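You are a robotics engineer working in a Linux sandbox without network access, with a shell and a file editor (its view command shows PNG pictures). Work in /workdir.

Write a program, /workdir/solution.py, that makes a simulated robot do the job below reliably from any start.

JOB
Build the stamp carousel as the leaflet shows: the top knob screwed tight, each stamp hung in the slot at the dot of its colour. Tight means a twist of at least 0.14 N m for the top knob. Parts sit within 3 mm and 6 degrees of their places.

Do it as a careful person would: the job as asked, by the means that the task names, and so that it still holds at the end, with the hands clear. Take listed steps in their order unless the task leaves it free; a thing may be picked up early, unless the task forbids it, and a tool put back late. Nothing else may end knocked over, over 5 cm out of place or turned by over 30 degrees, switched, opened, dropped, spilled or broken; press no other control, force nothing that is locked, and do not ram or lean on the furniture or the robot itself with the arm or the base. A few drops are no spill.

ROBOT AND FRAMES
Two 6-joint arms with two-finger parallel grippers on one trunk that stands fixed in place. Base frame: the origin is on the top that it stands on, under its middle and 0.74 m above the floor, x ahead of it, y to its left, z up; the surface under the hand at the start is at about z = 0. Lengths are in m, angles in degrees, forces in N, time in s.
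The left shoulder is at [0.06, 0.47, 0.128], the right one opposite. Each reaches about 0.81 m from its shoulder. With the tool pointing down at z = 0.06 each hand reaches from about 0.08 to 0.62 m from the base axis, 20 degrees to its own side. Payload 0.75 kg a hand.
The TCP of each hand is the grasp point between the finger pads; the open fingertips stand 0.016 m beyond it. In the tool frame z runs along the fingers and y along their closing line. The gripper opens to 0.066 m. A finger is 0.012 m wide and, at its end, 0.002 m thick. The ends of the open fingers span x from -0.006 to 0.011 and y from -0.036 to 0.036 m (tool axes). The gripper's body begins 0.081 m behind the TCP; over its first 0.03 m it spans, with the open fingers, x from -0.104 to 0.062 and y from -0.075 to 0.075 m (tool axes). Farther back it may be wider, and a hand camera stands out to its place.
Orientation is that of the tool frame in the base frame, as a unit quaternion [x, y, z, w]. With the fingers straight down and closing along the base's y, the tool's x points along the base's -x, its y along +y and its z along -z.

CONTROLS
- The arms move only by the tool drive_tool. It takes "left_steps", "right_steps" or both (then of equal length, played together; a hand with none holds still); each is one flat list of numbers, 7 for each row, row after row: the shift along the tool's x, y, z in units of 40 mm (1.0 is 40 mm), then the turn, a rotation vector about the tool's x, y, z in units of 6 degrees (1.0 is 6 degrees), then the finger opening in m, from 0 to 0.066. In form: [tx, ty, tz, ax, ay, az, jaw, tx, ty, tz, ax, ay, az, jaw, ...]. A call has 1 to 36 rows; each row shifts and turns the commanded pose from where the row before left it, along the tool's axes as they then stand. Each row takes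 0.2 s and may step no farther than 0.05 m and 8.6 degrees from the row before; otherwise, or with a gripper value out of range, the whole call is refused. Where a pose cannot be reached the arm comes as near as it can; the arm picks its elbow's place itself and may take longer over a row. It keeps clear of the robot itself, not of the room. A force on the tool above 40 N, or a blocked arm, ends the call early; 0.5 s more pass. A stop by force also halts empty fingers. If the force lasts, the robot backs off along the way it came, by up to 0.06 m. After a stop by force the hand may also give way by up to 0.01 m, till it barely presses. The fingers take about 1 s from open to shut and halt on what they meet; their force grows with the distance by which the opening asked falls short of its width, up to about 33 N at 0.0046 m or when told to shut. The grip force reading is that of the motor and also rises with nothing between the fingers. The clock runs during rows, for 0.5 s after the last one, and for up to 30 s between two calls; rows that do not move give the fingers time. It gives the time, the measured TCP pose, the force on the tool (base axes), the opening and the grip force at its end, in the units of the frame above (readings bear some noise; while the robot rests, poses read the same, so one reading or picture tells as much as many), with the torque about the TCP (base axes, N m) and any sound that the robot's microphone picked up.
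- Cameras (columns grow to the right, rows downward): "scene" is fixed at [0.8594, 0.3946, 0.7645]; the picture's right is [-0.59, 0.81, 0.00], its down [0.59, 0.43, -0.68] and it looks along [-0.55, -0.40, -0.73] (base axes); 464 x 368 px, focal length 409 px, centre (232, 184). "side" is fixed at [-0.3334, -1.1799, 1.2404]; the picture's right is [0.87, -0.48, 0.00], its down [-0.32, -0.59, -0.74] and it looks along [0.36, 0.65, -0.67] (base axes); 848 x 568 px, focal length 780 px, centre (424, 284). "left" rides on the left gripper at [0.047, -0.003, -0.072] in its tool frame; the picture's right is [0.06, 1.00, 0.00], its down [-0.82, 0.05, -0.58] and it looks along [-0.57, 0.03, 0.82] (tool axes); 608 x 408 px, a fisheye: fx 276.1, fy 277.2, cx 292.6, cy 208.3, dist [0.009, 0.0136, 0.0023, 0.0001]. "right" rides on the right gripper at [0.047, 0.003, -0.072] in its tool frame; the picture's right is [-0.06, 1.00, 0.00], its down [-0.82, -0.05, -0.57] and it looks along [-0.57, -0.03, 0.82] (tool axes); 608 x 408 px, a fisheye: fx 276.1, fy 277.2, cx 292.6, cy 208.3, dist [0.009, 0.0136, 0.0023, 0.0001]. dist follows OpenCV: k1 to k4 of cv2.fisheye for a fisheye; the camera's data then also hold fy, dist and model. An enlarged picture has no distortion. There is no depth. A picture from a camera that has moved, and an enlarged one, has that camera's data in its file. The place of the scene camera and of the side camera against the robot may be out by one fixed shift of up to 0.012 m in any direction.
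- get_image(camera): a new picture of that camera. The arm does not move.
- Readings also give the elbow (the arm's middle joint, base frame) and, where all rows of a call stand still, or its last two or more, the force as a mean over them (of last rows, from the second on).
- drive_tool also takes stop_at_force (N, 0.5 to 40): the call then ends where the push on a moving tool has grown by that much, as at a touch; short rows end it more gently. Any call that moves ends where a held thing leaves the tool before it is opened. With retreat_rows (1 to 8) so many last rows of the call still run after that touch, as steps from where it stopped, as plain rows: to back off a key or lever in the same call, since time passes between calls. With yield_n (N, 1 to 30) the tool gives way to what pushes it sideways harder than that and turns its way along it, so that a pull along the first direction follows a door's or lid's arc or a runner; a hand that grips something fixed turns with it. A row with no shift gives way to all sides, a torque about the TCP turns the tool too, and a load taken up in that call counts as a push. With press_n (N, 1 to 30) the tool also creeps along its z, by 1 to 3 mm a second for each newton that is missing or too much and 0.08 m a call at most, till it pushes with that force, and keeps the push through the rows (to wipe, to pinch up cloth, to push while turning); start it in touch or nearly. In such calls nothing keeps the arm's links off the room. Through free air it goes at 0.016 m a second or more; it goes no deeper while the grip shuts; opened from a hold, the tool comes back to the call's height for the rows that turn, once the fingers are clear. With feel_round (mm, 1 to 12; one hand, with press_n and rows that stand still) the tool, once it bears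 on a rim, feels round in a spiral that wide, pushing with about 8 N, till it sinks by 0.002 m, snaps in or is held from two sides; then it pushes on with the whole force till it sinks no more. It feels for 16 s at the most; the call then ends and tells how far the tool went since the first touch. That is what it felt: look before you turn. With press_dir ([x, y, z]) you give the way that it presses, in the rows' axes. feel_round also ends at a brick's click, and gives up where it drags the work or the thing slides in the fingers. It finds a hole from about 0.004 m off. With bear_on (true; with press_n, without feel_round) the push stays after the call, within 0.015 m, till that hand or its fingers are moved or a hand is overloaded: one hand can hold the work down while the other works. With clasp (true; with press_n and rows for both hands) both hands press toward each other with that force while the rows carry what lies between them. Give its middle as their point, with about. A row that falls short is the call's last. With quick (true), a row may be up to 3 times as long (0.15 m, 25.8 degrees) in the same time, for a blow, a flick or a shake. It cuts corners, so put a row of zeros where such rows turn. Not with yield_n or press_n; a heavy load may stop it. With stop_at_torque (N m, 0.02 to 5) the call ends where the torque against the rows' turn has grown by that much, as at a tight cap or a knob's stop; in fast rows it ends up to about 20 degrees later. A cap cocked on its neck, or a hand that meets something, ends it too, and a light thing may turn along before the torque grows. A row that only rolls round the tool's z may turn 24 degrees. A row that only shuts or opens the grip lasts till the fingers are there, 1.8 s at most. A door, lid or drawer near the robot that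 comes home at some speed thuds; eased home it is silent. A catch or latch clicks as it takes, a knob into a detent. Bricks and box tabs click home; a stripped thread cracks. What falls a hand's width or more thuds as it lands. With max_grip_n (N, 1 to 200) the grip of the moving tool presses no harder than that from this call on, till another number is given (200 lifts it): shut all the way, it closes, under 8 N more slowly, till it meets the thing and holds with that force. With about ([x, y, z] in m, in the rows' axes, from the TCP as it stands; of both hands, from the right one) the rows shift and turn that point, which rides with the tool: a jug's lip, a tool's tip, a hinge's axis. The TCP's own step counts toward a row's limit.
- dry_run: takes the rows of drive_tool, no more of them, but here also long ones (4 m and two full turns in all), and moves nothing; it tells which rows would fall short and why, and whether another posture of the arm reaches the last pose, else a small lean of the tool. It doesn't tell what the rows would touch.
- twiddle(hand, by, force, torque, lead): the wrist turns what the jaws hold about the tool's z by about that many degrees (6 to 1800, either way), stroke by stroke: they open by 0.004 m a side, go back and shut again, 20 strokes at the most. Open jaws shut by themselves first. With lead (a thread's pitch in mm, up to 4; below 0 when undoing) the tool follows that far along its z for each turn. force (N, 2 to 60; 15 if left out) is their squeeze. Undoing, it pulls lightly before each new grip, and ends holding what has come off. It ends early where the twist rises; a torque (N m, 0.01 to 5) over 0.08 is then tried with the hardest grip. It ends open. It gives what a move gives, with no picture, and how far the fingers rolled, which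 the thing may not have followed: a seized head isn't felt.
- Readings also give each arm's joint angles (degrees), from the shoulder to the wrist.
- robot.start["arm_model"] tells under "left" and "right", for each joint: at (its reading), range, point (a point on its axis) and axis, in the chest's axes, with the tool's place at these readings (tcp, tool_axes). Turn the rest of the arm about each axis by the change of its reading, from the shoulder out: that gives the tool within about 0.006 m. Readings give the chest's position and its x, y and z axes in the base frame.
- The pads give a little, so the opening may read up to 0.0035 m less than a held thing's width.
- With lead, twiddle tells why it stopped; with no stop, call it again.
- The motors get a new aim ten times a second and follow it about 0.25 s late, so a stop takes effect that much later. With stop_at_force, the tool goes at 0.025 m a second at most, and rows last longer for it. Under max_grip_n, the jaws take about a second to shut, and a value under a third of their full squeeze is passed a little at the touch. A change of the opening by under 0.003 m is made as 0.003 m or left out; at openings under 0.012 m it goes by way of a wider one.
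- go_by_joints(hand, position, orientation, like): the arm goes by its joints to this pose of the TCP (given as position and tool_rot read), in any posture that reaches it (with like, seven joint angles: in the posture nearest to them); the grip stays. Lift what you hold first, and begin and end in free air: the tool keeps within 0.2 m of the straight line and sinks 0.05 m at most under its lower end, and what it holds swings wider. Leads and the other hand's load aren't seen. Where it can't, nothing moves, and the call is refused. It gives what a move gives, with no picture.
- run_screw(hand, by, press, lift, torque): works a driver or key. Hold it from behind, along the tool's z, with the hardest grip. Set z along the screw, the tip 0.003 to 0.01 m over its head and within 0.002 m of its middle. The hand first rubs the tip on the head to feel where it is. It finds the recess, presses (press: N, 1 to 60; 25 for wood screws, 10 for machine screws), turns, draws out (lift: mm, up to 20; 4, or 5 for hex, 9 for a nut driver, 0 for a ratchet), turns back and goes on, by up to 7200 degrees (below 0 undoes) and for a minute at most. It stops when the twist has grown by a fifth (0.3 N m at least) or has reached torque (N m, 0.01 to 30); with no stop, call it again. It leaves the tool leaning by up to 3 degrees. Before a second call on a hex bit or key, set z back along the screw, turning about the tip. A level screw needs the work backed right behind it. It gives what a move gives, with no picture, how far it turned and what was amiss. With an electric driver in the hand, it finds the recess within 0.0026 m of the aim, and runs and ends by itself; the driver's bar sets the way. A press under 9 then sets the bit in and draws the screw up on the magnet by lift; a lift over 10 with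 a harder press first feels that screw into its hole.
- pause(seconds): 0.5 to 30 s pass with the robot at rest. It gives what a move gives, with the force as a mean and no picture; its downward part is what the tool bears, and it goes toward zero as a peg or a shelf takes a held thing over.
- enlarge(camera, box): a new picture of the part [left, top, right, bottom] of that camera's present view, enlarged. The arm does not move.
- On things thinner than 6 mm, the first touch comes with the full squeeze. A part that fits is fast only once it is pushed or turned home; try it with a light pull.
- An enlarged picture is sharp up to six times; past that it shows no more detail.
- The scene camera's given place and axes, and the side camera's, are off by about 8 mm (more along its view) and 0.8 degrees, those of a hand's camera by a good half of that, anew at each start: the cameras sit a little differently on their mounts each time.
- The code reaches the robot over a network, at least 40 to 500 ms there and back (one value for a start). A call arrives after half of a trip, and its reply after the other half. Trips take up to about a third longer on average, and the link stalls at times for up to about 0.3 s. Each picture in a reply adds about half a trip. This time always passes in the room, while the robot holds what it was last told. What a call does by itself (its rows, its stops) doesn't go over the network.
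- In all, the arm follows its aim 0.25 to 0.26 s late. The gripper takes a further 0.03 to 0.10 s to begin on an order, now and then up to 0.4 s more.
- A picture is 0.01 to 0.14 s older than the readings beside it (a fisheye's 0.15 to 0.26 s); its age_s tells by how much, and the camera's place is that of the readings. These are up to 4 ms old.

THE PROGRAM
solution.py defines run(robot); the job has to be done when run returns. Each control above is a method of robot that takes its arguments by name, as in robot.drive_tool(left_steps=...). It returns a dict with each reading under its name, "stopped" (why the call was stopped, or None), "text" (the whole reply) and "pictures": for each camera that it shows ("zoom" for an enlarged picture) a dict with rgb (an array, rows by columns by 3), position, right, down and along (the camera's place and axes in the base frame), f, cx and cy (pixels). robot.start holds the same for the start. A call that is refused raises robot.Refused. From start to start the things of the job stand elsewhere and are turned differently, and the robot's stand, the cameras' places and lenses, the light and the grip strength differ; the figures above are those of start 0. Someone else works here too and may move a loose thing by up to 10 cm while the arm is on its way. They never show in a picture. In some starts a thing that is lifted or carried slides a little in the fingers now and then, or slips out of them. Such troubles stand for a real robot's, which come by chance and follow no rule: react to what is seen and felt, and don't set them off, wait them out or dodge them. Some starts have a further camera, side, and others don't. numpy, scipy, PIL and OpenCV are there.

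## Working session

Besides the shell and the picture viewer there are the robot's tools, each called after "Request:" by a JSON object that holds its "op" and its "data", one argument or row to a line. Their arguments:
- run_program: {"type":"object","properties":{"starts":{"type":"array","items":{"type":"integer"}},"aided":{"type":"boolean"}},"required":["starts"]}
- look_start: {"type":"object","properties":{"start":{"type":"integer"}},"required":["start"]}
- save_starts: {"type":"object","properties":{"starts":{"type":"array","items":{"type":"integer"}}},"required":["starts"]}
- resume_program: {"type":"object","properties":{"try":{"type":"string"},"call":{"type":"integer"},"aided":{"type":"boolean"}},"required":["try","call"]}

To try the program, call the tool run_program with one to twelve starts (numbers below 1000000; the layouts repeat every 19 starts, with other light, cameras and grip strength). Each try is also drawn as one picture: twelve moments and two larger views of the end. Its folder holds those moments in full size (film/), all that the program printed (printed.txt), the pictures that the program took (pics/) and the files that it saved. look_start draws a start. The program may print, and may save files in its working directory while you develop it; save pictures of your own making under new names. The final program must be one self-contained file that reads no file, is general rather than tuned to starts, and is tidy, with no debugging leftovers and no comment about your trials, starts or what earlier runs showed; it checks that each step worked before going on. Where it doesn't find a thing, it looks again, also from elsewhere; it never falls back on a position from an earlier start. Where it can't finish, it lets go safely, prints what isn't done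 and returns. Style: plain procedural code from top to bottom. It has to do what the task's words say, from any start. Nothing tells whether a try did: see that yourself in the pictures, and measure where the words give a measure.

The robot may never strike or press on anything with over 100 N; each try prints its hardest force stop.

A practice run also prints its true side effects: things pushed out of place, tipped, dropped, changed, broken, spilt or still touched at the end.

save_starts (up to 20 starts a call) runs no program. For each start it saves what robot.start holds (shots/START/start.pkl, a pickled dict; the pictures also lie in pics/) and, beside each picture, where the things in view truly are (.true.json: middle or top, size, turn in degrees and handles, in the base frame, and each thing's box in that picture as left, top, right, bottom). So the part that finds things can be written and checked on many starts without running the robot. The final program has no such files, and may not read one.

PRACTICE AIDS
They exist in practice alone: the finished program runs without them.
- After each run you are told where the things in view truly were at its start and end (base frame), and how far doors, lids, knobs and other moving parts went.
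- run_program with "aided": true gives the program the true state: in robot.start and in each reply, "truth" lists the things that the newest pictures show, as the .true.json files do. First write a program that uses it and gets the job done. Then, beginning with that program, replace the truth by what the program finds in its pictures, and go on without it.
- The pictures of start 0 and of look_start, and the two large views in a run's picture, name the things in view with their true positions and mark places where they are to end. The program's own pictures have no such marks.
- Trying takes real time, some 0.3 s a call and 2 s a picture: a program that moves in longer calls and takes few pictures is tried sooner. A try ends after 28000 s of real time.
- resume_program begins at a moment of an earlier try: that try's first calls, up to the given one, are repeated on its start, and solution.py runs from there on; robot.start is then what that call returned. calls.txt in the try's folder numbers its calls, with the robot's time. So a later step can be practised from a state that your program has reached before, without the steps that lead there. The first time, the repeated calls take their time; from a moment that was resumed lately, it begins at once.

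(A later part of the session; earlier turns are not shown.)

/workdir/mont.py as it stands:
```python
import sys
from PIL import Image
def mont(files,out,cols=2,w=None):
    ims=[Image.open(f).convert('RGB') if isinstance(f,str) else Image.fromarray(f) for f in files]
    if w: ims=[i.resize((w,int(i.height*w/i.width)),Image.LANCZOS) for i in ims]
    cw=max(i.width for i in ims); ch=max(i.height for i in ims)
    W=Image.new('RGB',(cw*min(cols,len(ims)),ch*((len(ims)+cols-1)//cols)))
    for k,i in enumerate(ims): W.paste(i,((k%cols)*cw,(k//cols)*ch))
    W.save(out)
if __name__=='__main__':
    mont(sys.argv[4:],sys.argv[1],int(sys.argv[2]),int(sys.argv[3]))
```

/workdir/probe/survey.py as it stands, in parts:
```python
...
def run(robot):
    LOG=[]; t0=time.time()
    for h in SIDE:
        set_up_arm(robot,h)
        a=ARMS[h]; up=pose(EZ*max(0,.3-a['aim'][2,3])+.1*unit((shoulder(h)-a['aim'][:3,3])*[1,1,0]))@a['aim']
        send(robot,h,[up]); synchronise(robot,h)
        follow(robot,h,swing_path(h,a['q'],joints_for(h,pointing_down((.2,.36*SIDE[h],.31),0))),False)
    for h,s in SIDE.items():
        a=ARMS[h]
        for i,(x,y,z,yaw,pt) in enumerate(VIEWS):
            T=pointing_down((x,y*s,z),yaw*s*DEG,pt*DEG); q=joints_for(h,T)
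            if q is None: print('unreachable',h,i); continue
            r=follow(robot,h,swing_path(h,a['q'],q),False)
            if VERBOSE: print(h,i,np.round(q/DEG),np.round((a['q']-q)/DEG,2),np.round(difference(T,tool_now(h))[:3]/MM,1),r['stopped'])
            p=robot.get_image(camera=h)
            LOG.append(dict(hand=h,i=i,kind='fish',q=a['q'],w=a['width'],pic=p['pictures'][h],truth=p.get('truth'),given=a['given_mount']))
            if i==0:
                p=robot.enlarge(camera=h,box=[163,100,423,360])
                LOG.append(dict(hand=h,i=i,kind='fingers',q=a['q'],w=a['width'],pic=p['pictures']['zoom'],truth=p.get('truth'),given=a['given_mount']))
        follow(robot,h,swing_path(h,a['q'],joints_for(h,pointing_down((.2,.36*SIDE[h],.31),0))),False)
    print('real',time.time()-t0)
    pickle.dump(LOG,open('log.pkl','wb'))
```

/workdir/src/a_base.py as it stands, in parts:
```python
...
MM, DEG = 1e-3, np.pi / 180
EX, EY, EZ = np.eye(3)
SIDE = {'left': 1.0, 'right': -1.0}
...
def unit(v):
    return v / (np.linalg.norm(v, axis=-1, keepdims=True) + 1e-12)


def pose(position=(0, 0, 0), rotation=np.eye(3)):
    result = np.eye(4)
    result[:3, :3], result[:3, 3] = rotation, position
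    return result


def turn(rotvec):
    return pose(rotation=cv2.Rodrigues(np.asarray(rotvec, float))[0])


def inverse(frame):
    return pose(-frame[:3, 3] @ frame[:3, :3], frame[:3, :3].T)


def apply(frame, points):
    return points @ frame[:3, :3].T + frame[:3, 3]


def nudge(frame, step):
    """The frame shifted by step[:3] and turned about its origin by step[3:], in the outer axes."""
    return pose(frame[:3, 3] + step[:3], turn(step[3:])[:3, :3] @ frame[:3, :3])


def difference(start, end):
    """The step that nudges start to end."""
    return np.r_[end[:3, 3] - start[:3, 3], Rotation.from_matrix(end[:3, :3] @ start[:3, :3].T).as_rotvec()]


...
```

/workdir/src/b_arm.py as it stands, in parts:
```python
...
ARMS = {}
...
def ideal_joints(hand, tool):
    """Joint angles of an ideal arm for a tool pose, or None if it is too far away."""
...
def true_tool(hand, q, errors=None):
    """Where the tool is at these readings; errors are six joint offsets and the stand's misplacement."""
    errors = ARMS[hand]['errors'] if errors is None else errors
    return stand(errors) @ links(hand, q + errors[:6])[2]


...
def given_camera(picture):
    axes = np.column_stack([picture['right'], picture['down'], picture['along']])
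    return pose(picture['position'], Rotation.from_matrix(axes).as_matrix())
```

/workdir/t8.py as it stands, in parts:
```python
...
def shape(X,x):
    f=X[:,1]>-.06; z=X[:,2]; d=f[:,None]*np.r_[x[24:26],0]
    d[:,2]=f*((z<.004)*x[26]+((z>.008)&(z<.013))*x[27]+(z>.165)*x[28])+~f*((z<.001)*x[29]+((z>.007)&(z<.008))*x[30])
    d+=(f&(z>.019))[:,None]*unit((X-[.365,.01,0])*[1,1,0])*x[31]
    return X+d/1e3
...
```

```bash
cd /workdir
cat > src/c_shapes.py <<'EOF'
# ---------------------------------------------------------------- the things and their shapes

STACK = ('column', 'bearing', 'plate', 'collar', 'dish', 'knob')
STAMPS = ('brown', 'white', 'purple', 'blue', 'green', 'yellow', 'orange', 'red')
BOARDS = {'parts board': (0.1, 0.125), 'stamp board': (0.09, 0.15)}
BOARD_TOP, ROD_TIP, PLATE_THICKNESS, DOT_CIRCLE = 0.008, 0.1667, 0.004, 0.04
TENT_DEPTH, TENT_WIDTH, TENT_HEIGHT = 0.193, 0.42, 0.265

# Half sections (radius, height) in mm, counter-clockwise. A thing's z runs up its axis from its underside.
SECTIONS = {name: np.array(points) * MM for name, points in {
    'foot': [(0, 2.5), (60, 2.5), (60, 10.5), (58.5, 12), (14, 18), (3.9, 18), (3.9, 165.7), (3, 166.7), (0, 166.7)],
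    'column': [(4.5, 0), (11, 0), (11, 60), (4.5, 60)],
    'bearing': [(4.5, 0), (16, 0), (16, 10), (4.5, 10)],
    'plate': [(4.5, 4), (13, 4), (13, 24), (4.5, 24)],
    'collar': [(4.5, 0), (10, 0), (10, 20), (4.5, 20)],
    'dish': [(4.5, 0), (27, 0), (27, 16), (24, 16), (24, 3), (8, 3), (8, 20), (4.5, 20)],
    'knob': [(0, 14), (4.3, 14), (4.3, 0), (9, 0), (9, 6), (15, 6), (15, 18), (12, 21), (7, 22), (0, 22)],
    'stamp': [(0, 0), (13.5, 0), (13.5, 3), (15, 3), (15, 14), (14.4, 15.4), (13, 16), (4.5, 16), (4.5, 44), (10, 44),
              (12, 46), (12, 60.4), (11.5, 62.2), (10.2, 63.5), (8.4, 64), (0, 64)]}.items()}
PLATE_TOOTH = np.array([(56, 0), (56, 5.7), (75, 5.7), (79.4, 9.7), (73.9, 30.6)]) * MM
FINGER_CORNERS = np.array([(8.67, 1.66, 16), (8.8, 0, 16), (-1.13, -0.18, 16), (-12.57, 3.02, -15),
                           (14.57, 15.96, -15)]) * MM


def kind(name):
    return 'stamp' if name in STAMPS else name


def ring(radius, height, count, middle=(0.0, 0.0)):
    """Points and tangents of a level circle."""
    angle = np.arange(count) * 2 * np.pi / count
    out = np.column_stack([np.cos(angle), np.sin(angle), 0 * angle])
    return out * radius + [*middle, height], np.cross(EZ, out)


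def line(start, end, spacing):
    """Points and tangents of a straight edge."""
    start, end = np.asarray(start, float), np.asarray(end, float)
    count = int(np.linalg.norm(end - start) / spacing) + 1
    points = start + np.outer((np.arange(count) + 0.5) / count, end - start)
    return points, np.tile(unit(end - start), (count, 1))


def joined(edges):
    return tuple(np.concatenate(part) for part in zip(*edges))


def within(section, points):
    radius, height = np.hypot(points[..., 0], points[..., 1]), points[..., 2]
    inside = np.zeros(radius.shape, bool)
    for (r0, z0), (r1, z1) in zip(section, np.roll(section, -1, 0)):
        if z0 != z1:
            inside ^= ((z0 > height) != (z1 > height)) & (radius < r0 + (height - z0) * (r1 - r0) / (z1 - z0))
    return inside


def unhidden(section, edges, eye):
    points, tangents = edges
    steps = np.geomspace(0.0015, np.hypot(2 * section[:, 0].max(), section[:, 1].max()), 20)
    seen = ~within(section, points[:, None] + unit(eye - points)[:, None] * steps[:, None]).any(1)
    return points[seen], tangents[seen]


def turned_edges(section, eye, spacing):
    """Silhouette and sharp rims of a turned solid."""
    sides = np.roll(section, -1, 0) - section
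    normals = unit(sides[:, ::-1] * [1, -1])
    away, heading = np.hypot(eye[0], eye[1]) + 1e-9, np.arctan2(eye[1], eye[0])
    edges = []
    for i, (radius, height) in enumerate(section):
        if radius > 0:
            points, tangents = ring(radius, height, max(16, int(2 * np.pi * radius / spacing)))
            sight = np.column_stack([points[:, :2] @ eye[:2] / radius - radius, eye[2] - points[:, 2]])
            before, after = sight @ normals[i - 1] > 0, sight @ normals[i] > 0
            convex, sharp = sides[i] @ normals[i - 1] < 0, normals[i - 1] @ normals[i] < 0.6
            keep = (before != after) & convex | before & after & sharp
            edges.append((points[keep], tangents[keep]))
        if normals[i, 0] > 1e-6:
            cosine = (radius - normals[i, 1] * (eye[2] - height) / normals[i, 0]) / away
            for angle in heading + np.arccos(cosine) * np.array([1, -1]) if abs(cosine) < 1 else ():
                ends = [(r * np.cos(angle), r * np.sin(angle), z) for r, z in (section[i], section[i] + sides[i])]
                edges.append(line(*ends, spacing))
    return joined(edges)


def dot_middles():
    return ring(DOT_CIRCLE, PLATE_THICKNESS, 8)[0]


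def plate_edges(eye, spacing):
    """The slotted rim and the dots; a slot and its dot lie along the plate's x."""
    half = np.column_stack([PLATE_TOOTH, np.zeros(len(PLATE_TOOTH))])
    tooth = np.vstack([half[:0:-1] * [1, -1, 1], half[1:-1]])
    corners = np.vstack([apply(turn(EZ * k * 45 * DEG), tooth) for k in range(8)])
    edges = [ring(0.0075, PLATE_THICKNESS, max(12, int(0.047 / spacing)), dot[:2]) for dot in dot_middles()]
    for start, end in zip(corners, np.roll(corners, -1, 0)):
        far_side = np.cross(end - start, EZ) @ (eye - start) * np.sign(eye[2]) < 0
        lift = EZ * PLATE_THICKNESS * (far_side == (eye[2] > 0))
        edges.append(line(start + lift, end + lift, spacing))
    return joined(edges)


def outline(name, eye, spacing):
    """Points and tangents, in the thing's frame, of the edges that show from the eye."""
    if name in BOARDS:
        corners = np.array([(1, 1, 1), (-1, 1, 1), (-1, -1, 1), (1, -1, 1)]) * [*BOARDS[name], BOARD_TOP - MM]
        return joined([line(a, b, 2 * spacing) for a, b in zip(corners, np.roll(corners, 1, 0))])
    if name == 'leaflet':
        return leaflet_edges(3 * spacing)
    section = SECTIONS[kind(name)]
    edges = [turned_edges(section, eye, spacing)] + ([plate_edges(eye, 1.5 * spacing)] if name == 'plate' else [])
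    return unhidden(section, joined(edges), eye)


def on_leaflet(across, up):
    """The point of the printed face at these fractions of its width and height; it faces along -x."""
    return np.array([(up - 1) * TENT_DEPTH / 2, (across - 0.5) * TENT_WIDTH, up * TENT_HEIGHT])


def leaflet_edges(spacing):
    return joined([line(on_leaflet(0, up), on_leaflet(1, up), spacing) for up in (0, 1)]
                  + [line(on_leaflet(across, 0), on_leaflet(across, 1), spacing) for across in (0, 1)])


def finger_edges(width):
    """Edges of both fingers that stand against the background, in the tool's frame."""
    outer, inner, back, back_up, outer_up = FINGER_CORNERS + EY * width / 2
    points, tangents = joined([line(0.8 * inner + 0.2 * back, 0.2 * inner + 0.8 * back, 0.5 * MM),
                               line(0.95 * back + 0.05 * back_up, back_up, 1.3 * MM),
                               line(0.95 * outer + 0.05 * outer_up, outer_up, 1.3 * MM)])
    return joined([(points, tangents), (points * [1, -1, 1], tangents * [1, -1, 1])])


EOF
cat > src/d_vision.py <<'EOF'
# ---------------------------------------------------------------- pictures

def project(view, points, camera=None):
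    """Pixel positions of points."""
    local = apply(inverse(view['camera'] if camera is None else camera), points)
    if view['bend'] is None:
        flat = local[..., :2] / np.maximum(local[..., 2:], 1e-3)
    else:
        off_axis = np.hypot(local[..., :1], local[..., 1:2]) + 1e-12
        angle = np.arctan2(off_axis, local[..., 2:])
        flat = local[..., :2] / off_axis * angle * np.polyval(view['bend'], angle * angle)
    return flat * view['focal'] + view['centre']


def sample(image, pixels):
    """Interpolated values; zero outside the picture."""
    spots = np.clip(pixels, -9999, 9999).astype(np.float32).reshape(-1, pixels.shape[-2], 2)
    if spots.size == 0:
        return np.zeros(pixels.shape[:-1] + image.shape[2:], np.float32)
    return cv2.remap(image, spots, None, cv2.INTER_LINEAR).reshape(pixels.shape[:-1] + image.shape[2:])


def clear_of_fingers(view):
    """One where the picture shows the room, zero where it shows the fingers or ends."""
    mask = np.zeros(view['rgb'].shape[:2], np.uint8)
    mask[3:-3, 3:-3] = 1
    outer, inner, back, back_up, outer_up = FINGER_CORNERS
    corners = np.array([outer + [0.001, 0.001, 0.001], inner + [0.001, -0.001, 0.001], back + [-0.001, -0.001, 0.001],
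                        back_up - EY * MM, (-0.025, 0.005, -0.05), (-0.02, 0.008, -0.085), (0.02, 0.05, -0.085),
                        (0.018, 0.033, -0.055), (0.017, 0.02, -0.03), outer_up + EX * MM]) + EY * view['width'] / 2
    border = joined([line(a, b, 0.004) for a, b in zip(corners, np.roll(corners, -1, 0))])[0]
    for side in (1, -1):
        pixels = project(view, border * [1, side, 1], ARMS[view['hand']]['mount'])
        cv2.fillPoly(mask, [np.clip(pixels, -9999, 9999).round().astype(np.int32)], 0)
    return cv2.erode(mask, np.ones((5, 5), np.uint8)).astype(np.float32)


def place_camera(view):
    view['camera'] = true_tool(view['hand'], view['q']) @ ARMS[view['hand']]['mount']
    view['clear'] = clear_of_fingers(view)


def make_view(hand, picture):
    arm = ARMS[hand]
    q = ideal_joints(hand, given_camera(picture) @ inverse(arm['given_mount']))
    rgb = picture['rgb'].astype(np.float32)
    view = dict(hand=hand, q=q if q is not None and np.abs(q - arm['q']).max() < DEG else arm['q'],
                width=arm['width'], rgb=rgb,
                lab=cv2.cvtColor(rgb / 255, cv2.COLOR_RGB2Lab) * np.float32([1, 1.5, 1.5]),
                focal=np.array([picture['f'], picture.get('fy', picture['f'])]),
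                centre=np.array([picture['cx'], picture['cy']]) - 0.5,
                bend=np.r_[picture['dist'][::-1], 1.0] if picture.get('model') == 'fisheye' else None)
    view['grain'] = grain(view['lab'], 1.0 if view['bend'] is not None else 1.6, 0.8)
    place_camera(view)
    return view


def grain(lab, blur, faint):
    """Edge directions as doubled angles (cosine, sine), of length near one on any clear edge."""
    smooth = cv2.GaussianBlur(lab, (0, 0), blur)
    gx, gy = cv2.Sobel(smooth, -1, 1, 0) / 8, cv2.Sobel(smooth, -1, 0, 1) / 8
    xx, yy, xy = (gx * gx).sum(2), (gy * gy).sum(2), (gx * gy).sum(2)
    return np.dstack([xx - yy, 2 * xy]) / (xx + yy + faint ** 2)[..., None]


def doubled(directions):
    x, y = directions[..., 0], directions[..., 1]
    return np.stack([x * x - y * y, 2 * x * y], -1)


# ---------------------------------------------------------------- fitting shapes to edges

def shown_edges(view, name, frame):
    """The visible edge points of a thing: (own frame, pixels, normals in the picture, share in view)."""
    eye = apply(inverse(frame), view['camera'][:3, 3])
    if name == 'fingers':
        points, tangents = finger_edges(view['width'])
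    else:
        points, tangents = outline(name, eye, max(0.7 * MM, 2 * np.linalg.norm(eye) / view['focal'][0]))
    pixels = project(view, apply(frame, points))
    along = unit(project(view, apply(frame, points + 1e-4 * tangents)) - pixels)
    seen = sample(np.ones_like(view['clear']) if name == 'fingers' else view['clear'], pixels) > 0.9
    return points[seen], pixels[seen], along[seen, ::-1] * [1, -1], seen.mean()


def match_edges(view, name, frame, reach):
    """For each visible edge point, the picture's best edge within reach (m) across it."""
    points, pixels, normals, _ = shown_edges(view, name, frame)
    if len(points) < 8:
        return None
    placed = apply(frame, points)
    rate = np.column_stack([((project(view, placed + 1e-5 * e) - pixels) * normals).sum(1) / 1e-5 for e in np.eye(3)])
    scale = np.linalg.norm(rate, axis=1)
    span = max(1.5, reach * np.median(scale))
    offsets = np.arange(-int(span) - 3, int(span) + 4.0)
    across = pixels[:, None] + normals[:, None] * offsets[:, None]
    along = normals[:, None, ::-1] * [1, -1]
    colours = sum(sample(view['lab'], across + k * along) for k in (-1, 0, 1)) / 3
    slope = np.linalg.norm(colours[:, 2:] - colours[:, :-2], axis=2) / 2
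    left, middle, right = slope[:, :-2], slope[:, 1:-1], slope[:, 2:]
    peak = (middle >= left) & (middle > right)
    if name != 'fingers':
        peak &= sample(view['clear'], across[:, 2:-2]) > 0.5
    merit = peak * np.sqrt(middle) * np.exp(-0.5 * (offsets[2:-2] / span) ** 2)
    best = np.arange(len(points)), merit.argmax(1)
    found = offsets[2:-2][best[1]] + (0.5 * (left - right) / np.minimum(left - 2 * middle + right, -1e-6))[best]
    return dict(view=view, name=name, points=points, pixels=pixels + normals * found[:, None], normals=normals,
                weight=np.minimum(middle[best] / 2.5, 1) * peak[best], gap=found / scale, scale=scale,
                slope=np.hstack([rate, np.cross(placed - frame[:3, 3], rate)]) / scale[:, None],
                blur=np.maximum(0.25 * span, 0.5) / scale)


def fit(name, guess, views, shift, tilt, reaches):
    """Fits a thing to the edges in the views, given how far (x, y, z) and how tilted the guess may be off."""
    spread = np.r_[np.broadcast_to(shift, 3), tilt, tilt, 0.3]
    frame = guess
    for reach in reaches:
        matches = [m for m in (match_edges(view, name, frame, reach * MM) for view in views) if m]
        if not matches:
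            return guess
        slope, gap, weight, blur = (np.concatenate([m[key] for m in matches])
                                    for key in ('slope', 'gap', 'weight', 'blur'))
        step, back = np.zeros(6), difference(frame, guess)
        for _ in range(5):
            trust = 0.1 * weight / (blur ** 2 + (gap - slope @ step) ** 2)
            step = np.linalg.solve(slope.T @ (slope * trust[:, None]) + np.diag(spread ** -2),
                                   slope.T @ (trust * gap) + back / spread ** 2)
        frame = nudge(frame, step)
    return frame


def edge_support(view, name, frame):
    """How well the picture's edges follow the thing's (0 to 1), and the share of it in view."""
    _, pixels, normals, share = shown_edges(view, name, frame)
    if len(pixels) < 8:
        return 0.0, 0.0
    return float((sample(view['grain'], pixels) * doubled(normals)).sum(1).mean()), share


def calibrate_mount(view):
    """Finds where the camera sits on the hand from an enlarged picture of the fingers."""
    arm = ARMS[view['hand']]
    view = dict(view, camera=arm['given_mount'])
    starts = [pose((x, y, 0)) for x in (-4 * MM, 0, 4 * MM) for y in (-3 * MM, 0, 3 * MM)]
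    fits = [fit('fingers', start, [view], 5 * MM, 1.5 * DEG, (5, 4, 3, 2, 1, 0.5, 0.3)) for start in starts]
    fingers = max(fits, key=lambda frame: edge_support(view, 'fingers', frame)[0])
    arm['mount'] = inverse(fingers) @ arm['given_mount']
    return edge_support(view, 'fingers', fingers)[0]


EOF
cat > dev/lib.py <<'EOF'
import sys,pickle,glob,time,importlib,types
import numpy as np, cv2
sys.path.insert(0,'/workdir')
from mont import mont
np.set_printoptions(precision=2,suppress=True,linewidth=200)
src=''.join(open(f).read() for f in sorted(glob.glob('/workdir/src/*.py')))
open('/tmp/S.py','w').write(src); sys.path.insert(0,'/tmp')
import S
from S import *
def load(d):
    L=pickle.load(open(d+'/log.pkl','rb')); ARMS.clear(); views=[]; fingers={}; truth={}
    for l in L:
        h=l['hand']
        if h not in ARMS: ARMS[h]=dict(errors=np.zeros(12),given_mount=l['given'],mount=l['given'],load=None)
        ARMS[h].update(q=l['q'],width=l['w']); v=make_view(h,l['pic']); v['truth']=l['truth']
        for t in l['truth'] or []: truth[t['name']+(str(t['centre']) if t['name']=='round stamp' else '')]=t
        if l['kind']=='fingers': fingers[h]=v
        else: views.append(v)
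    return views,fingers,list(truth.values())
def draw(view,items,scale=1,mask=False,gain=1.3):
    im=np.clip(view['rgb']*gain,0,255).astype(np.uint8)
    if mask: im[view['clear']<.5,0]=110
    im=cv2.resize(im,None,fx=scale,fy=scale,interpolation=cv2.INTER_CUBIC)
    for name,frame in items:
        for u in shown_edges(view,name,frame)[1]:
            cv2.circle(im,tuple(int(round(v*16)) for v in (u+.5)*scale-.5),10,(255,0,255),-1,cv2.LINE_AA,4)
    return im
EOF
cat > t20.py <<'EOF'
from dev.lib import *
ims=[]
for d in sorted(glob.glob('runs/009*')):
    V,F,T=load(d); out=[]
    for h in SIDE:
        t=time.time(); s=calibrate_mount(F[h]); M=ARMS[h]['mount']@inverse(ARMS[h]['given_mount']); e=difference(np.eye(4),M)
        out.append(f"{s:.2f} {e[:3]/MM} {e[3:]/DEG}")
    print(d[-2:],*out,round(time.time()-t,2))
    for v in V: place_camera(v)
    if len(ims)<4: ims+= [draw(V[1],[],mask=True),draw(V[8],[],mask=True)]
print({k:(v if k!='rgb' else 0) for k,v in pickle.load(open(d+'/log.pkl','rb'))[0]['pic'].items()})
mont(ims,'pics/a.png',2,500)
EOF
python3 t20.py
```

```text
19 0.94 [ 5.3   1.36 -4.45] [-0.14 -0.15 -0.61] 0.95 [ 2.44 -2.03  0.97] [0.46 0.24 0.39] 0.05
21 0.61 [-4.58  5.23  2.98] [-0.44 -0.09  0.6 ] 0.95 [-4.36  0.03  2.71] [ 0.04 -0.44  0.43] 0.05
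22 0.92 [-2.83  1.93  2.76] [-0.17  0.12 -0.01] 0.95 [0.89 2.1  5.88] [-0.02  0.19  0.2 ] 0.05
25 0.94 [-1.79 -2.72 -0.91] [ 0.17  0.24 -0.34] 0.65 [-6.44 -1.81  7.34] [0.99 0.07 1.99] 0.05
26 0.95 [ 3.06 -4.89 -1.5 ] [-0.01  0.18 -0.36] 0.88 [ 3.37  3.31 -0.9 ] [ 0.11  0.35 -0.01] 0.05
29 0.97 [ 0.76 -1.07 -2.55] [-0.04  0.4  -0.22] 0.98 [-2.3  -0.64  2.48] [-0.12  0.12 -0.17] 0.05
30 0.90 [-2.05 -1.28 -3.71] [-0.6  -0.09  0.09] 0.94 [ 0.77  2.55 -3.33] [ 0.61  0.02 -0.18] 0.05
31 0.98 [-6.76 -0.05  5.38] [-0.34 -0.63 -0.52] 0.79 [-4.3   2.17  4.11] [0.18 0.44 0.13] 0.05
33 0.93 [-5.85  2.33  9.65] [-0.31 -0.2  -0.44] 0.95 [ 3.7  -1.26  0.24] [ 0.46 -0.16  0.48] 0.05
35 0.97 [-1.88  3.96 -1.05] [-0.21 -0.17 -0.15] 0.88 [ 6.41 -8.32  2.73] [0.52 0.63 0.53] 0.05
{'position': array([0.12, 0.11, 0.38]), 'right': array([0.29, 0.96, 0.  ]), 'down': array([ 0.78, -0.23,  0.58]), 'along': array([ 0.55, -0.16, -0.82]), 'f': 276.1, 'cx': 292.6, 'cy': 208.3, 'fy': 277.2, 'dist': array([0.01, 0.01, 0.  , 0.  ]), 'model': 'fisheye', 'age_s': 0.204, 'rgb': 0}
```

View /workdir/pics/a.png

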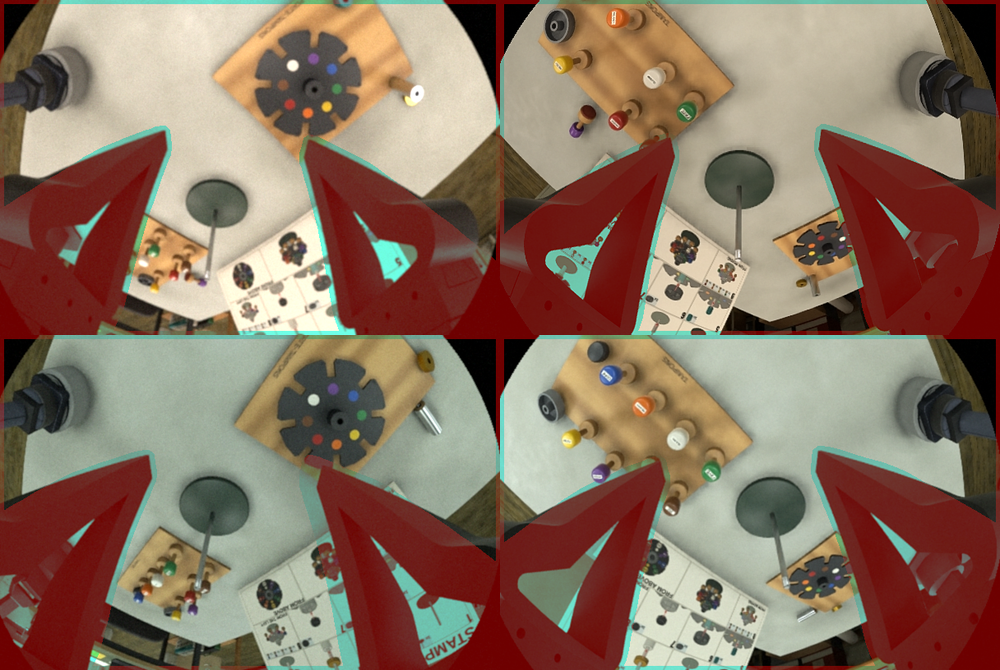

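```bash
cd /workdir && python3 - <<'EOF'
s=open('src/d_vision.py').read()
s=s.replace('''def fit(name, guess, views, shift, tilt, reaches):
    """Fits a thing to the edges in the views, given how far (x, y, z) and how tilted the guess may be off."""
    spread = np.r_[np.broadcast_to(shift, 3), tilt, tilt, 0.3]
    frame = guess
''','''def fit(name, guess, views, shift, tilt, reaches):
    """Fits a thing to the edges in the views. The guess may be off by shift (mm) and tilt (degrees) per axis."""
    spread = np.r_[np.broadcast_to(shift, 3) * MM, np.broadcast_to(tilt, 3) * DEG]
    frame = guess
''')
a=s.index('def calibrate_mount')
s=s[:a]+'''def calibrate_mount(hand, views):
    """Finds where the camera sits on the hand from where it shows the fingers."""
    arm = ARMS[hand]
    views = [dict(view, camera=arm['given_mount']) for view in views]
    starts = [pose(np.array([x, y, z]) * MM) for x in (-5, 0, 5) for y in (-5, 0, 5) for z in (-5, 5)]
    fits = [fit('fingers', start, views, 5, 0.3, (4, 3, 2, 1, 0.5)) for start in starts]
    fingers = max(fits, key=lambda frame: sum(edge_support(view, 'fingers', frame)[0] for view in views))
    arm['mount'] = inverse(fit('fingers', fingers, views, 5, 0.3, (0.5, 0.5))) @ arm['given_mount']


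'''
open('src/d_vision.py','w').write(s)
EOF
cat > t20.py <<'EOF'
from dev.lib import *
for d in sorted(glob.glob('runs/009*')):
    V,F,T=load(d); out=[]
    for h in SIDE:
        t=time.time(); calibrate_mount(h,[v for v in V if v['hand']==h]); M=ARMS[h]['mount']@inverse(ARMS[h]['given_mount']); e=difference(np.eye(4),M)
        z=dict(F[h],camera=ARMS[h]['mount']); f=fit('fingers',np.eye(4),[z],5,.3,(1,.5,.3)); e2=difference(np.eye(4),f)
        out.append(f"{edge_support(z,'fingers',f)[0]:.2f} {e[:3]/MM} {e[3:]/DEG} zoomdiff {e2[:3]/MM} {e2[3:]/DEG}")
    print(d[-2:],*out,round(time.time()-t,2))
EOF
python3 t20.py
```

```text
19 0.94 [ 5.16  1.48 -3.94] [-0.   -0.16 -0.52] zoomdiff [-0.14  0.07  0.52] [0.05 0.   0.04] 0.95 [ 2.33 -2.02  1.14] [0.33 0.25 0.31] zoomdiff [-0.1   0.03  0.16] [-0.06 -0.01 -0.03] 0.39
21 0.91 [-7.09  2.33 11.33] [ 0.14  0.2  -0.47] zoomdiff [-0.07  0.03  0.26] [-0.02  0.   -0.  ] 0.95 [-4.45  0.04  2.95] [-0.08 -0.36  0.37] zoomdiff [-0.09  0.02  0.24] [-0.06  0.04 -0.02] 0.4
22 0.92 [-2.91  1.97  2.91] [-0.2   0.18  0.01] zoomdiff [-0.08  0.04  0.14] [-0.02  0.01  0.02] 0.95 [0.79 2.12 6.03] [-0.11  0.14  0.15] zoomdiff [-0.1   0.03  0.15] [-0.04 -0.03 -0.02] 0.39
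25 0.94 [-1.89 -2.65 -0.66] [ 0.14  0.23 -0.3 ] zoomdiff [-0.11  0.07  0.25] [-0.03 -0.01  0.03] 0.82 [-6.25 -2.42  9.35] [0.33 0.08 0.05] zoomdiff [-0.1   0.02  0.29] [-0.    0.03 -0.02] 0.4
26 0.95 [ 2.97 -4.8  -1.29] [-0.01  0.18 -0.3 ] zoomdiff [-0.1   0.08  0.21] [-0.02 -0.01  0.05] 0.88 [ 3.27  3.36 -0.74] [ 0.1   0.29 -0.  ] zoomdiff [-0.1   0.05  0.16] [-0.01 -0.03  0.  ] 0.41
29 0.97 [ 0.68 -0.97 -2.35] [-0.    0.32 -0.14] zoomdiff [-0.1   0.08  0.21] [ 0.01 -0.04  0.05] 0.98 [-2.39 -0.58  2.66] [-0.1   0.18 -0.16] zoomdiff [-0.09  0.05  0.18] [0.01 0.01 0.01] 0.4
30 0.90 [-2.13 -1.19 -3.46] [-0.51 -0.12  0.16] zoomdiff [-0.09  0.07  0.26] [ 0.04 -0.01  0.05] 0.94 [ 0.68  2.56 -3.15] [ 0.52  0.03 -0.23] zoomdiff [-0.1   0.03  0.19] [-0.05  0.   -0.03] 0.41
31 0.98 [-6.84  0.03  5.68] [-0.23 -0.61 -0.41] zoomdiff [-0.08  0.08  0.29] [0.05 0.03 0.07] 0.79 [-4.38  2.19  4.34] [0.06 0.5  0.05] zoomdiff [-0.09  0.03  0.23] [-0.05  0.01 -0.04] 0.4
33 0.93 [-5.93  2.39  9.9 ] [-0.26 -0.2  -0.36] zoomdiff [-0.08  0.06  0.24] [0.01 0.01 0.05] 0.95 [ 3.59 -1.24  0.44] [ 0.38 -0.18  0.45] zoomdiff [-0.11  0.04  0.2 ] [-0.05  0.   -0.01] 0.41
35 0.97 [-1.96  4.01 -0.92] [-0.25 -0.1  -0.15] zoomdiff [-0.08  0.05  0.14] [-0.02  0.03  0.02] 0.88 [ 6.24 -8.32  3.02] [0.34 0.58 0.42] zoomdiff [-0.14  0.05  0.23] [-0.07 -0.03 -0.02] 0.4
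```

```bash
cd /workdir && python3 - <<'EOF'
s=open('src/d_vision.py').read()
s=s.replace("for x in (-5, 0, 5) for y in (-5, 0, 5) for z in (-5, 5)]","for x in (-6, 0, 6) for y in (-5, 0, 5) for z in (-8, 0, 8)]")
open('src/d_vision.py','w').write(s)
EOF
cat > src/e_find.py <<'EOF'
# ---------------------------------------------------------------- finding things

CELL, LAYER = 0.002, 0.006
TABLE_AREA = np.array([(0.04, -0.62), (0.72, 0.62)])


def plan_of(views, area):
    """A map of the area that is filled in, layer by layer, from the views."""
    x, y = (np.arange(low, high, CELL) for low, high in np.transpose(area))
    return dict(views=views, cells=np.dstack(np.meshgrid(x, y)), layers={})


def layer_of(plan, index):
    """Edge directions at one height. Only edges that are at this height agree between the views."""
    if index not in plan['layers']:
        rows, columns = plan['cells'].shape[:2]
        sparse = cv2.resize(plan['cells'], (columns // 4, rows // 4), interpolation=cv2.INTER_LINEAR)
        points = np.dstack([sparse, np.full(sparse.shape[:2], index * LAYER)])
        total, weights = 0, 0.02
        for view in plan['views']:
            sight = view['camera'][:3, 3] - points
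            steepness = (unit(sight)[..., 2] ** 2 * 0.3 / np.linalg.norm(sight, axis=2)) ** 2
            spots = cv2.resize(np.dstack([project(view, points), steepness]).astype(np.float32), (columns, rows))
            weight = (sample(view['clear'], spots[..., :2]) * spots[..., 2])[..., None]
            total = total + weight * grain(sample(view['lab'], spots[..., :2]), 0.7, 1.2)
            weights = weights + weight
        plan['layers'][index] = cv2.GaussianBlur(total / weights, (0, 0), 0.8)
    return plan['layers'][index]


def stances(name):
    """The ways in which a thing can rest, as poses over the origin."""
    def spun(frame, step, end, start=0):
        return [turn(EZ * angle * DEG) @ frame for angle in np.arange(start, end, step)]

    if name == 'leaflet':
        return spun(pose(), 2, 31, -30)
    if name in BOARDS:
        return spun(pose(), 3, 46, -45)
    if name == 'foot':
        return [pose()]
    rest = pose(EZ * BOARD_TOP / 2)
    if name == 'plate':
        return spun(rest, 5, 45)
    radius, height = SECTIONS[kind(name)].max(0)
    result = [rest]
    if name in ('knob', 'dish'):
        result.append(rest @ pose(EZ * height) @ turn(EX * np.pi))
    if name not in ('bearing', 'dish'):
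        slope = 4 * DEG if name in STAMPS else 0
        lying = pose(EZ * (radius + 2 * MM)) @ turn(EY * (np.pi / 2 + slope)) @ pose(-EZ * height / 2)
        result += spun(lying, 12, 180 if name in ('column', 'collar') else 360)
    return result


def likeness(plan, name, stance):
    """For each cell, how well the map's edges match the thing resting there."""
    points, tangents = outline(name, apply(inverse(stance), np.array([0.01, 0.0, 1.0])), CELL / 2)
    points, tangents = apply(stance, points), tangents @ stance[:3, :3].T
    level = np.abs(tangents[:, 2]) < 0.5
    points, normals = points[level], unit(np.cross(tangents[level], EZ))
    cells, layers = np.round(points[:, :2] / CELL).astype(int), np.round(points[:, 2] / LAYER).astype(int)
    half, total = np.abs(cells).max(), 0
    for index in np.unique(layers):
        kernel, here = np.zeros((2 * half + 1, 2 * half + 1, 2), np.float32), layers == index
        np.add.at(kernel, (cells[here, 1] + half, cells[here, 0] + half), doubled(normals[here]) / len(points))
        total = total + sum(cv2.filter2D(layer_of(plan, index)[..., c], -1, kernel[..., c],
                                         borderType=cv2.BORDER_CONSTANT) for c in (0, 1))
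    return total


def candidates(plan, name, count):
    """The most likely poses of a thing, the best first."""
    ways = stances(name)
    scores = np.array([likeness(plan, name, stance) for stance in ways])
    best, result = scores.max(0), []
    for _ in range(count):
        row, column = np.unravel_index(best.argmax(), best.shape)
        result.append((best[row, column], pose(np.r_[plan['cells'][row, column], 0]) @ ways[scores[:, row, column].argmax()]))
        cv2.circle(best, (int(column), int(row)), 8, -1, -1)
    return result


EOF
cat > t21.py <<'EOF'
from dev.lib import *
NM={'foot':'carousel foot','plate':'slotted plate','stamp board':'stamp board','parts board':'carousel parts board'}
for d in sorted(glob.glob('runs/009*'))[:2]:
    V,F,T=load(d); T={t['name']:t for t in T}
    for h in SIDE: calibrate_mount(h,[v for v in V if v['hand']==h])
    for i,v in enumerate(V):
        place_camera(v); t=time.time(); plan=plan_of([v],TABLE_AREA); out=[]
        for n in NM:
            best=None
            for sc,g in candidates(plan,n,2):
                f=fit(n,g,[v],20,(4,4,10),(12,8,6,4,3,2,2)); s,sh=edge_support(v,n,f)
                if best is None or s*min(sh,.8)>best[0]: best=(s*min(sh,.8),sc,s,sh,f)
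            f=best[4]; e=np.linalg.norm(f[:2,3]-T[NM[n]]['centre'][:2])/MM
            out.append(f"{n[:7]} {best[1]:.2f} {best[2]:.2f} {best[3]:.2f} e{e:4.0f} t{np.degrees(np.arccos(f[2,2])):4.1f} |")
        print(d[-2:],i,*out,round(time.time()-t,1))
EOF
python3 t21.py
```

```text
19 0 foot 0.38 0.83 1.00 e  16 t 0.7 | plate 0.46 0.82 0.69 e  17 t 1.3 | stamp b 0.41 0.54 0.85 e 593 t 1.5 | parts b 0.63 0.92 0.81 e  17 t 1.4 | 1.2
19 1 foot 0.67 0.83 1.00 e  11 t 1.4 | plate 0.64 0.82 0.99 e  12 t 1.8 | stamp b 0.41 0.58 0.74 e 594 t 2.0 | parts b 0.60 0.91 0.73 e  14 t 1.7 | 1.2
19 2 foot 0.73 0.81 1.00 e   6 t 1.9 | plate 0.68 0.83 1.00 e  10 t 2.1 | stamp b 0.44 0.82 0.60 e 596 t 1.0 | parts b 0.57 0.97 0.64 e  12 t 1.4 | 1.2
19 3 foot 0.33 0.82 0.84 e   7 t 1.5 | plate 0.68 0.80 1.00 e   3 t 1.6 | stamp b 0.45 0.53 1.00 e 557 t 3.0 | parts b 0.85 0.94 0.97 e   5 t 1.3 | 1.3
19 4 foot 0.34 0.72 0.45 e   8 t 2.5 | plate 0.63 0.78 0.94 e   8 t 1.9 | stamp b 0.44 0.57 0.84 e 561 t 2.3 | parts b 0.72 0.92 0.86 e   9 t 1.8 | 1.3
19 5 foot 0.25 0.66 0.30 e   5 t 0.5 | plate 0.39 0.83 0.57 e   6 t 1.4 | stamp b 0.43 0.62 0.78 e 554 t 1.0 | parts b 0.65 0.92 0.78 e   8 t 1.6 | 1.3
19 6 foot 0.32 0.97 0.19 e   6 t 0.1 | plate 0.71 0.83 1.00 e  12 t 1.8 | stamp b 0.46 0.52 1.00 e 603 t 2.6 | parts b 0.84 0.94 1.00 e  13 t 1.9 | 1.2
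19 7 foot 0.73 0.85 1.00 e  21 t 1.7 | plate 0.12 0.27 0.71 e 475 t 2.2 | stamp b 0.50 0.83 0.82 e  21 t 1.8 | parts b 0.40 0.63 0.78 e 536 t 1.0 | 1.2
19 8 foot 0.39 0.85 1.00 e  16 t 1.7 | plate 0.15 0.69 0.85 e  16 t 2.4 | stamp b 0.48 0.85 0.64 e  16 t 1.8 | parts b 0.30 0.65 0.69 e 541 t 3.5 | 1.2
19 9 foot 0.34 0.84 1.00 e  17 t 3.4 | plate 0.24 0.70 1.00 e  12 t 2.3 | stamp b 0.41 0.81 0.53 e  16 t 1.8 | parts b 0.35 0.83 1.00 e  10 t 2.9 | 1.2
19 10 foot 0.70 0.83 0.94 e  10 t 1.8 | plate 0.12 0.19 1.00 e 655 t 1.0 | stamp b 0.75 0.90 1.00 e  11 t 1.6 | parts b 0.36 0.44 1.00 e 547 t 1.7 | 1.2
19 11 foot 0.29 0.98 0.20 e  12 t 0.5 | plate 0.14 0.21 1.00 e 596 t 1.5 | stamp b 0.59 0.82 0.84 e  13 t 1.8 | parts b 0.36 0.52 0.88 e 600 t 2.0 | 1.3
19 12 foot 0.28 0.20 1.00 e 353 t 1.1 | plate 0.13 0.19 1.00 e 551 t 2.3 | stamp b 0.60 0.92 0.74 e  15 t 2.3 | parts b 0.42 0.58 0.92 e 597 t 2.1 | 1.4
19 13 foot 0.56 0.86 0.66 e  15 t 1.2 | plate 0.12 0.18 1.00 e 475 t 2.5 | stamp b 0.80 0.94 0.96 e  16 t 2.0 | parts b 0.42 0.56 0.93 e 544 t 0.2 | 1.5
21 0 foot 0.73 0.85 1.00 e  19 t 2.9 | plate 0.24 0.88 0.40 e  18 t 2.6 | stamp b 0.37 0.56 0.81 e 566 t 3.1 | parts b 0.44 0.87 0.78 e  22 t 2.4 | 1.4
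21 1 foot 0.76 0.84 1.00 e  15 t 2.9 | plate 0.52 0.81 0.96 e  16 t 2.9 | stamp b 0.33 0.68 0.99 e  19 t 2.2 | parts b 0.43 0.89 0.63 e  19 t 3.0 | 1.4
21 2 foot 0.73 0.78 1.00 e  17 t 1.9 | plate 0.57 0.83 0.90 e  18 t 2.8 | stamp b 0.35 0.66 1.00 e  23 t 1.8 | parts b 0.50 0.96 0.57 e  20 t 2.5 | 1.5
21 3 foot 0.68 0.83 0.92 e  17 t 2.5 | plate 0.64 0.82 1.00 e  17 t 2.5 | stamp b 0.48 0.52 1.00 e 575 t 1.9 | parts b 0.78 0.91 1.00 e  18 t 2.6 | 1.5
21 4 foot 0.28 0.24 1.00 e 222 t 1.5 | plate 0.63 0.81 1.00 e  19 t 2.6 | stamp b 0.47 0.59 0.82 e 576 t 3.1 | parts b 0.74 0.93 0.95 e  20 t 2.6 | 1.4
21 5 foot 0.25 0.20 1.00 e 307 t 1.9 | plate 0.59 0.82 0.90 e  15 t 2.3 | stamp b 0.38 0.71 0.66 e 518 t 2.2 | parts b 0.60 0.90 0.79 e  15 t 2.5 | 1.4
21 6 foot 0.39 0.97 0.25 e  18 t 0.8 | plate 0.64 0.82 1.00 e  17 t 2.1 | stamp b 0.49 0.55 1.00 e 573 t 3.8 | parts b 0.81 0.91 1.00 e  19 t 2.4 | 1.4
21 7 foot 0.73 0.83 1.00 e  21 t 2.7 | plate 0.12 0.22 0.73 e 551 t 2.3 | stamp b 0.53 0.90 0.76 e  24 t 1.8 | parts b 0.36 0.63 0.73 e 521 t 1.8 | 1.4
21 8 foot 0.74 0.83 1.00 e  13 t 1.8 | plate 0.21 0.66 0.93 e  19 t 2.2 | stamp b 0.43 0.67 0.73 e  18 t 2.1 | parts b 0.33 0.45 0.80 e 488 t 2.3 | 1.4
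21 9 foot 0.29 0.80 1.00 e  13 t 3.1 | plate 0.26 0.66 1.00 e  13 t 2.2 | stamp b 0.39 0.71 0.60 e  17 t 2.1 | parts b 0.39 0.83 1.00 e  14 t 2.0 | 1.4
21 10 foot 0.30 0.80 0.94 e  10 t 1.3 | plate 0.14 0.18 1.00 e 536 t 3.0 | stamp b 0.67 0.75 1.00 e   6 t 1.3 | parts b 0.35 0.53 1.00 e 253 t 2.1 | 1.4
21 11 foot 0.26 0.18 1.00 e 270 t 1.4 | plate 0.12 0.21 0.87 e 410 t 1.3 | stamp b 0.54 0.73 0.81 e  10 t 2.0 | parts b 0.32 0.43 0.87 e 550 t 0.8 | 1.4
21 12 foot 0.26 0.15 1.00 e 339 t 0.7 | plate 0.15 0.28 0.75 e 462 t 1.3 | stamp b 0.45 0.81 0.64 e  15 t 1.8 | parts b 0.30 0.64 0.75 e 544 t 1.0 | 1.4
21 13 foot 0.37 0.98 0.23 e  12 t 0.6 | plate 0.12 0.18 1.00 e 355 t 1.7 | stamp b 0.64 0.80 0.93 e  18 t 2.2 | parts b 0.35 0.53 0.91 e 536 t 2.7 | 1.5
```

```bash
cd /workdir && cat > src/f_calib.py <<'EOF'
# ---------------------------------------------------------------- calibrating the arms

ARM_SPREAD = np.r_[np.array([0.5, 0.5, 0.5, 2, 2, 2]) * DEG, np.array([5, 3, 2]) * MM, np.array([0.5, 0.5, 0.2]) * DEG,
                   np.full(3, 0.1) * MM, np.full(3, 0.2) * DEG]
FINGERTIPS = pose((0.004, 0, 0.008))


def sighting(view, name, frame):
    """A thing's pose as one camera sees it, with a matrix that scales an error of it by how surely it is seen."""
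    match = match_edges(view, name, frame, 1.5 * MM)
    trust = 0.1 * match['weight'] / (match['blur'] ** 2 + match['gap'] ** 2)
    spread = np.linalg.inv(match['slope'].T @ (match['slope'] * trust[:, None]) + np.eye(6))
    spread += np.diag(np.r_[np.full(3, 0.2 * MM), np.full(3, 0.1 * DEG)] ** 2)
    return dict(view=view, name=name, seen=inverse(view['camera']) @ frame,
                scale=np.linalg.inv(np.linalg.cholesky(spread)))


def adjust(sightings, landmarks):
    """Fits the errors of both arms to the sightings. A sighting that disagrees with the rest counts little.

    landmarks holds a pose and its spread for each name. Returns the sightings that agree."""
    hands, names = list(ARMS), list(landmarks)
    views = {id(s['view']): s['view'] for s in sightings}
    spread = np.concatenate([ARM_SPREAD] * len(hands) + [landmarks[name][1] for name in names])

    def unpack(x):
        arms, things = np.split(x * spread, [len(ARM_SPREAD) * len(hands)])
        arms = dict(zip(hands, arms.reshape(len(hands), -1)))
        mounts = {hand: nudge(FINGERTIPS, arms[hand][12:]) @ inverse(FINGERTIPS) @ ARMS[hand]['mount'] for hand in hands}
        return arms, mounts, {name: nudge(landmarks[name][0], step) for name, step in zip(names, things.reshape(-1, 6))}

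    def misses(x):
        arms, mounts, frames = unpack(x)
        cameras = {key: true_tool(view['hand'], view['q'], arms[view['hand']]) @ mounts[view['hand']]
                   for key, view in views.items()}
        return np.array([s['scale'] @ difference(frames[s['name']], cameras[id(s['view'])] @ s['seen'])
                         for s in sightings])

    x = np.zeros(len(spread))
    for k, hand in enumerate(hands):
        x[k * len(ARM_SPREAD):][:12] = ARMS[hand]['errors'] / ARM_SPREAD[:12]
    for tolerance in (100, 30, 10, 5, 3, 3):
        miss = misses(x)
        slope = np.stack([(misses(x + 1e-4 * e) - miss).ravel() / 1e-4 for e in np.eye(len(x))], 1)
        step = np.zeros(len(x))
        for _ in range(10):
            left = ((miss + (slope @ step).reshape(-1, 6)) ** 2).sum(1)
            trust = np.repeat(1 / (1 + left / tolerance ** 2), 6)
            step = -np.linalg.solve(slope.T @ (slope * trust[:, None]) + np.eye(len(x)),
                                    slope.T @ (trust * miss.ravel()) + x)
        x += step
    agreeing = [s for s, miss in zip(sightings, misses(x)) if np.linalg.norm(miss) < 8]
    arms, mounts, _ = unpack(x)
    for hand in hands:
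        ARMS[hand].update(errors=arms[hand][:12], mount=mounts[hand])
    return agreeing


def level(frame, height):
    """The upright pose at this height that is nearest to the frame."""
    return pose((*frame[:2, 3], height)) @ turn(EZ * np.arctan2(frame[1, 0], frame[0, 0]))


def calibrate_roughly(views):
    """Calibrates on the large things, which each picture shows well enough by itself."""
    found = {name: [] for name in ('foot', 'plate', *BOARDS)}
    for view in views:
        plan = plan_of([view], TABLE_AREA)
        for name in found:
            for guess in candidates(plan, name, 2):
                frame = fit(name, guess[1], [view], 20, (4, 4, 10), (12, 8, 6, 4, 3, 2, 2))
                support, share = edge_support(view, name, frame)
                if support > 0.72 and share > 0.5:
                    found[name].append((view, frame))
                    break
    sightings, landmarks = [], {}
    for name, seen in found.items():
        if seen:
            places = np.array([frame[:2, 3] for _, frame in seen])
            near = np.linalg.norm(places[:, None] - places, axis=2) < 0.06
            chief = near.sum(1).argmax()
            home = level(seen[chief][1], BOARD_TOP if name == 'plate' else 0)
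            height = 3 if name == 'plate' else 0.3
            landmarks[name] = home, np.r_[np.array([50, 50, height]) * MM, np.array([0.1, 0.1, 20]) * DEG]
            for (view, frame), keep in zip(seen, near[chief]):
                if keep:
                    slots = np.round(difference(frame, home)[5] / (45 * DEG)) if name == 'plate' else 0
                    sightings.append(sighting(view, name, frame @ turn(EZ * slots * 45 * DEG)))
    agreeing = adjust(sightings, landmarks) if sightings else []
    for view in views:
        place_camera(view)
    return agreeing, sightings


EOF
python3 - <<'EOF'
s=open('/workdir/src/a_base.py').read()
s=s.replace("""    return np.r_[end[:3, 3] - start[:3, 3], Rotation.from_matrix(end[:3, :3] @ start[:3, :3].T).as_rotvec()]""",
"""    rotation = end[:3, :3] @ start[:3, :3].T
    axis = (rotation[(2, 0, 1), (1, 2, 0)] - rotation[(1, 2, 0), (2, 0, 1)]) / 2
    sine, cosine = np.linalg.norm(axis), (np.trace(rotation) - 1) / 2
    rotvec = axis * np.arctan2(sine, cosine) / (sine + 1e-15) if cosine > 0 else cv2.Rodrigues(rotation)[0].ravel()
    return np.concatenate([end[:3, 3] - start[:3, 3], rotvec])""")
open('/workdir/src/a_base.py','w').write(s)
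EOF
cat > t22.py <<'EOF'
from dev.lib import *
for d in sorted(glob.glob('runs/009*')):
    V,F,T=load(d); t=time.time()
    for h in SIDE: calibrate_mount(h,[v for v in V if v['hand']==h])
    for v in V: place_camera(v)
    ok,al=calibrate_roughly(V)
    print(d[-2:],len(ok),len(al),[(s['name'],V.index(s['view']) if 0 else [id(v) for v in V].index(id(s['view']))) for s in al if not any(s is o for o in ok)],round(time.time()-t,1))
    for h in SIDE: e=ARMS[h]['errors']; print('   ',sum(s['view']['hand']==h for s in ok),e[:6]/DEG,e[6:9]/MM,e[9:]/DEG)
    pickle.dump({h:(ARMS[h]['errors'],ARMS[h]['mount']) for h in SIDE},open(d+'/cal.pkl','wb'))
EOF
python3 t22.py
```

```text
19 31 31 [] 21.4
    18 [-0.27 -0.14  0.21  1.31  1.21  1.71] [1.22 0.61 0.23] [ 0.07 -0.08  0.03]
    13 [-0.09 -0.28 -0.29 -0.25  2.32  0.95] [-0.81 -0.67  1.32] [ 0.09  0.43 -0.03]
21 27 27 [] 21.6
    17 [-0.19 -0.19 -0.2   2.14 -1.12  1.09] [-1.23  1.2   0.14] [0.1  0.06 0.05]
    10 [-0.4  -0.29 -0.28  0.55  2.16  2.54] [ 1.77 -0.97  0.99] [-0.11  0.35 -0.05]
22 31 31 [] 21.1
    19 [-0.92 -0.13 -0.13  3.45 -0.26  1.49] [3.91 1.91 0.23] [0.09 0.18 0.1 ]
    12 [-0.33 -0.31 -0.15  1.05 -1.89 -3.08] [-3.41 -1.78  1.15] [ 0.06  0.37 -0.11]
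25 31 31 [] 21.7
    17 [ 0.56  0.01  0.01 -3.09 -0.12 -2.13] [-4.33 -0.24 -1.62] [ 0.27 -0.07 -0.03]
    14 [-0.09 -0.17  0.23  1.64  0.17  2.02] [3.97 0.24 0.99] [ 0.14 -0.21  0.04]
26 27 28 [('foot', 8)] 21.2
    17 [ 0.02  0.06 -0.06  0.3   1.4   1.49] [ 3.73 -1.36 -0.38] [ 0.09 -0.15 -0.06]
    10 [ 0.6   0.21 -0.16 -3.71  0.69  3.86] [-3.68  1.33 -1.65] [-0.3   0.03  0.05]
29 28 28 [] 20.0
    19 [-0.79 -0.34  0.34  2.32  1.24  0.13] [2.19 2.61 0.92] [-0.14 -0.02  0.11]
    9 [-0.5  -0.31 -0.36  3.17  0.24  1.21] [-1.58 -2.73 -0.15] [ 0.08  0.12 -0.11]
30 29 29 [] 19.5
    16 [ 0.77 -0.12 -0.2  -3.95 -0.08  1.2 ] [-1.69 -1.53  0.09] [ 0.24  0.37 -0.11]
    13 [ 0.53  0.19 -0.11 -0.92 -1.45 -1.09] [0.78 1.39 0.11] [-0.22 -0.01  0.1 ]
31 29 29 [] 20.8
    19 [-0.15  0.06 -0.22  1.48 -0.63 -3.68] [ 3.26 -0.07  0.26] [-0.02 -0.11 -0.02]
    10 [ 0.42  0.16 -0.53 -2.88  0.07 -4.24] [-3.5   0.24 -1.53] [-0.11 -0.15  0.02]
33 29 29 [] 20.3
    17 [-0.33 -0.42  0.06  0.85 -0.47  0.33] [-2.31  1.56  0.42] [0.01 0.28 0.09]
    12 [-0.73 -0.39 -0.05  3.48  0.08 -1.58] [ 2.58 -1.57  1.46] [ 0.14  0.23 -0.09]
35 30 30 [] 20.3
    18 [-0.16 -0.28 -0.12 -0.24 -0.14 -1.42] [ 0.04  0.03 -0.29] [0.1  0.38 0.02]
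    12 [-0.1  -0.57 -0.47  0.97 -0.19  1.08] [-0.15 -0.    1.32] [ 0.04  0.69 -0.02]
```

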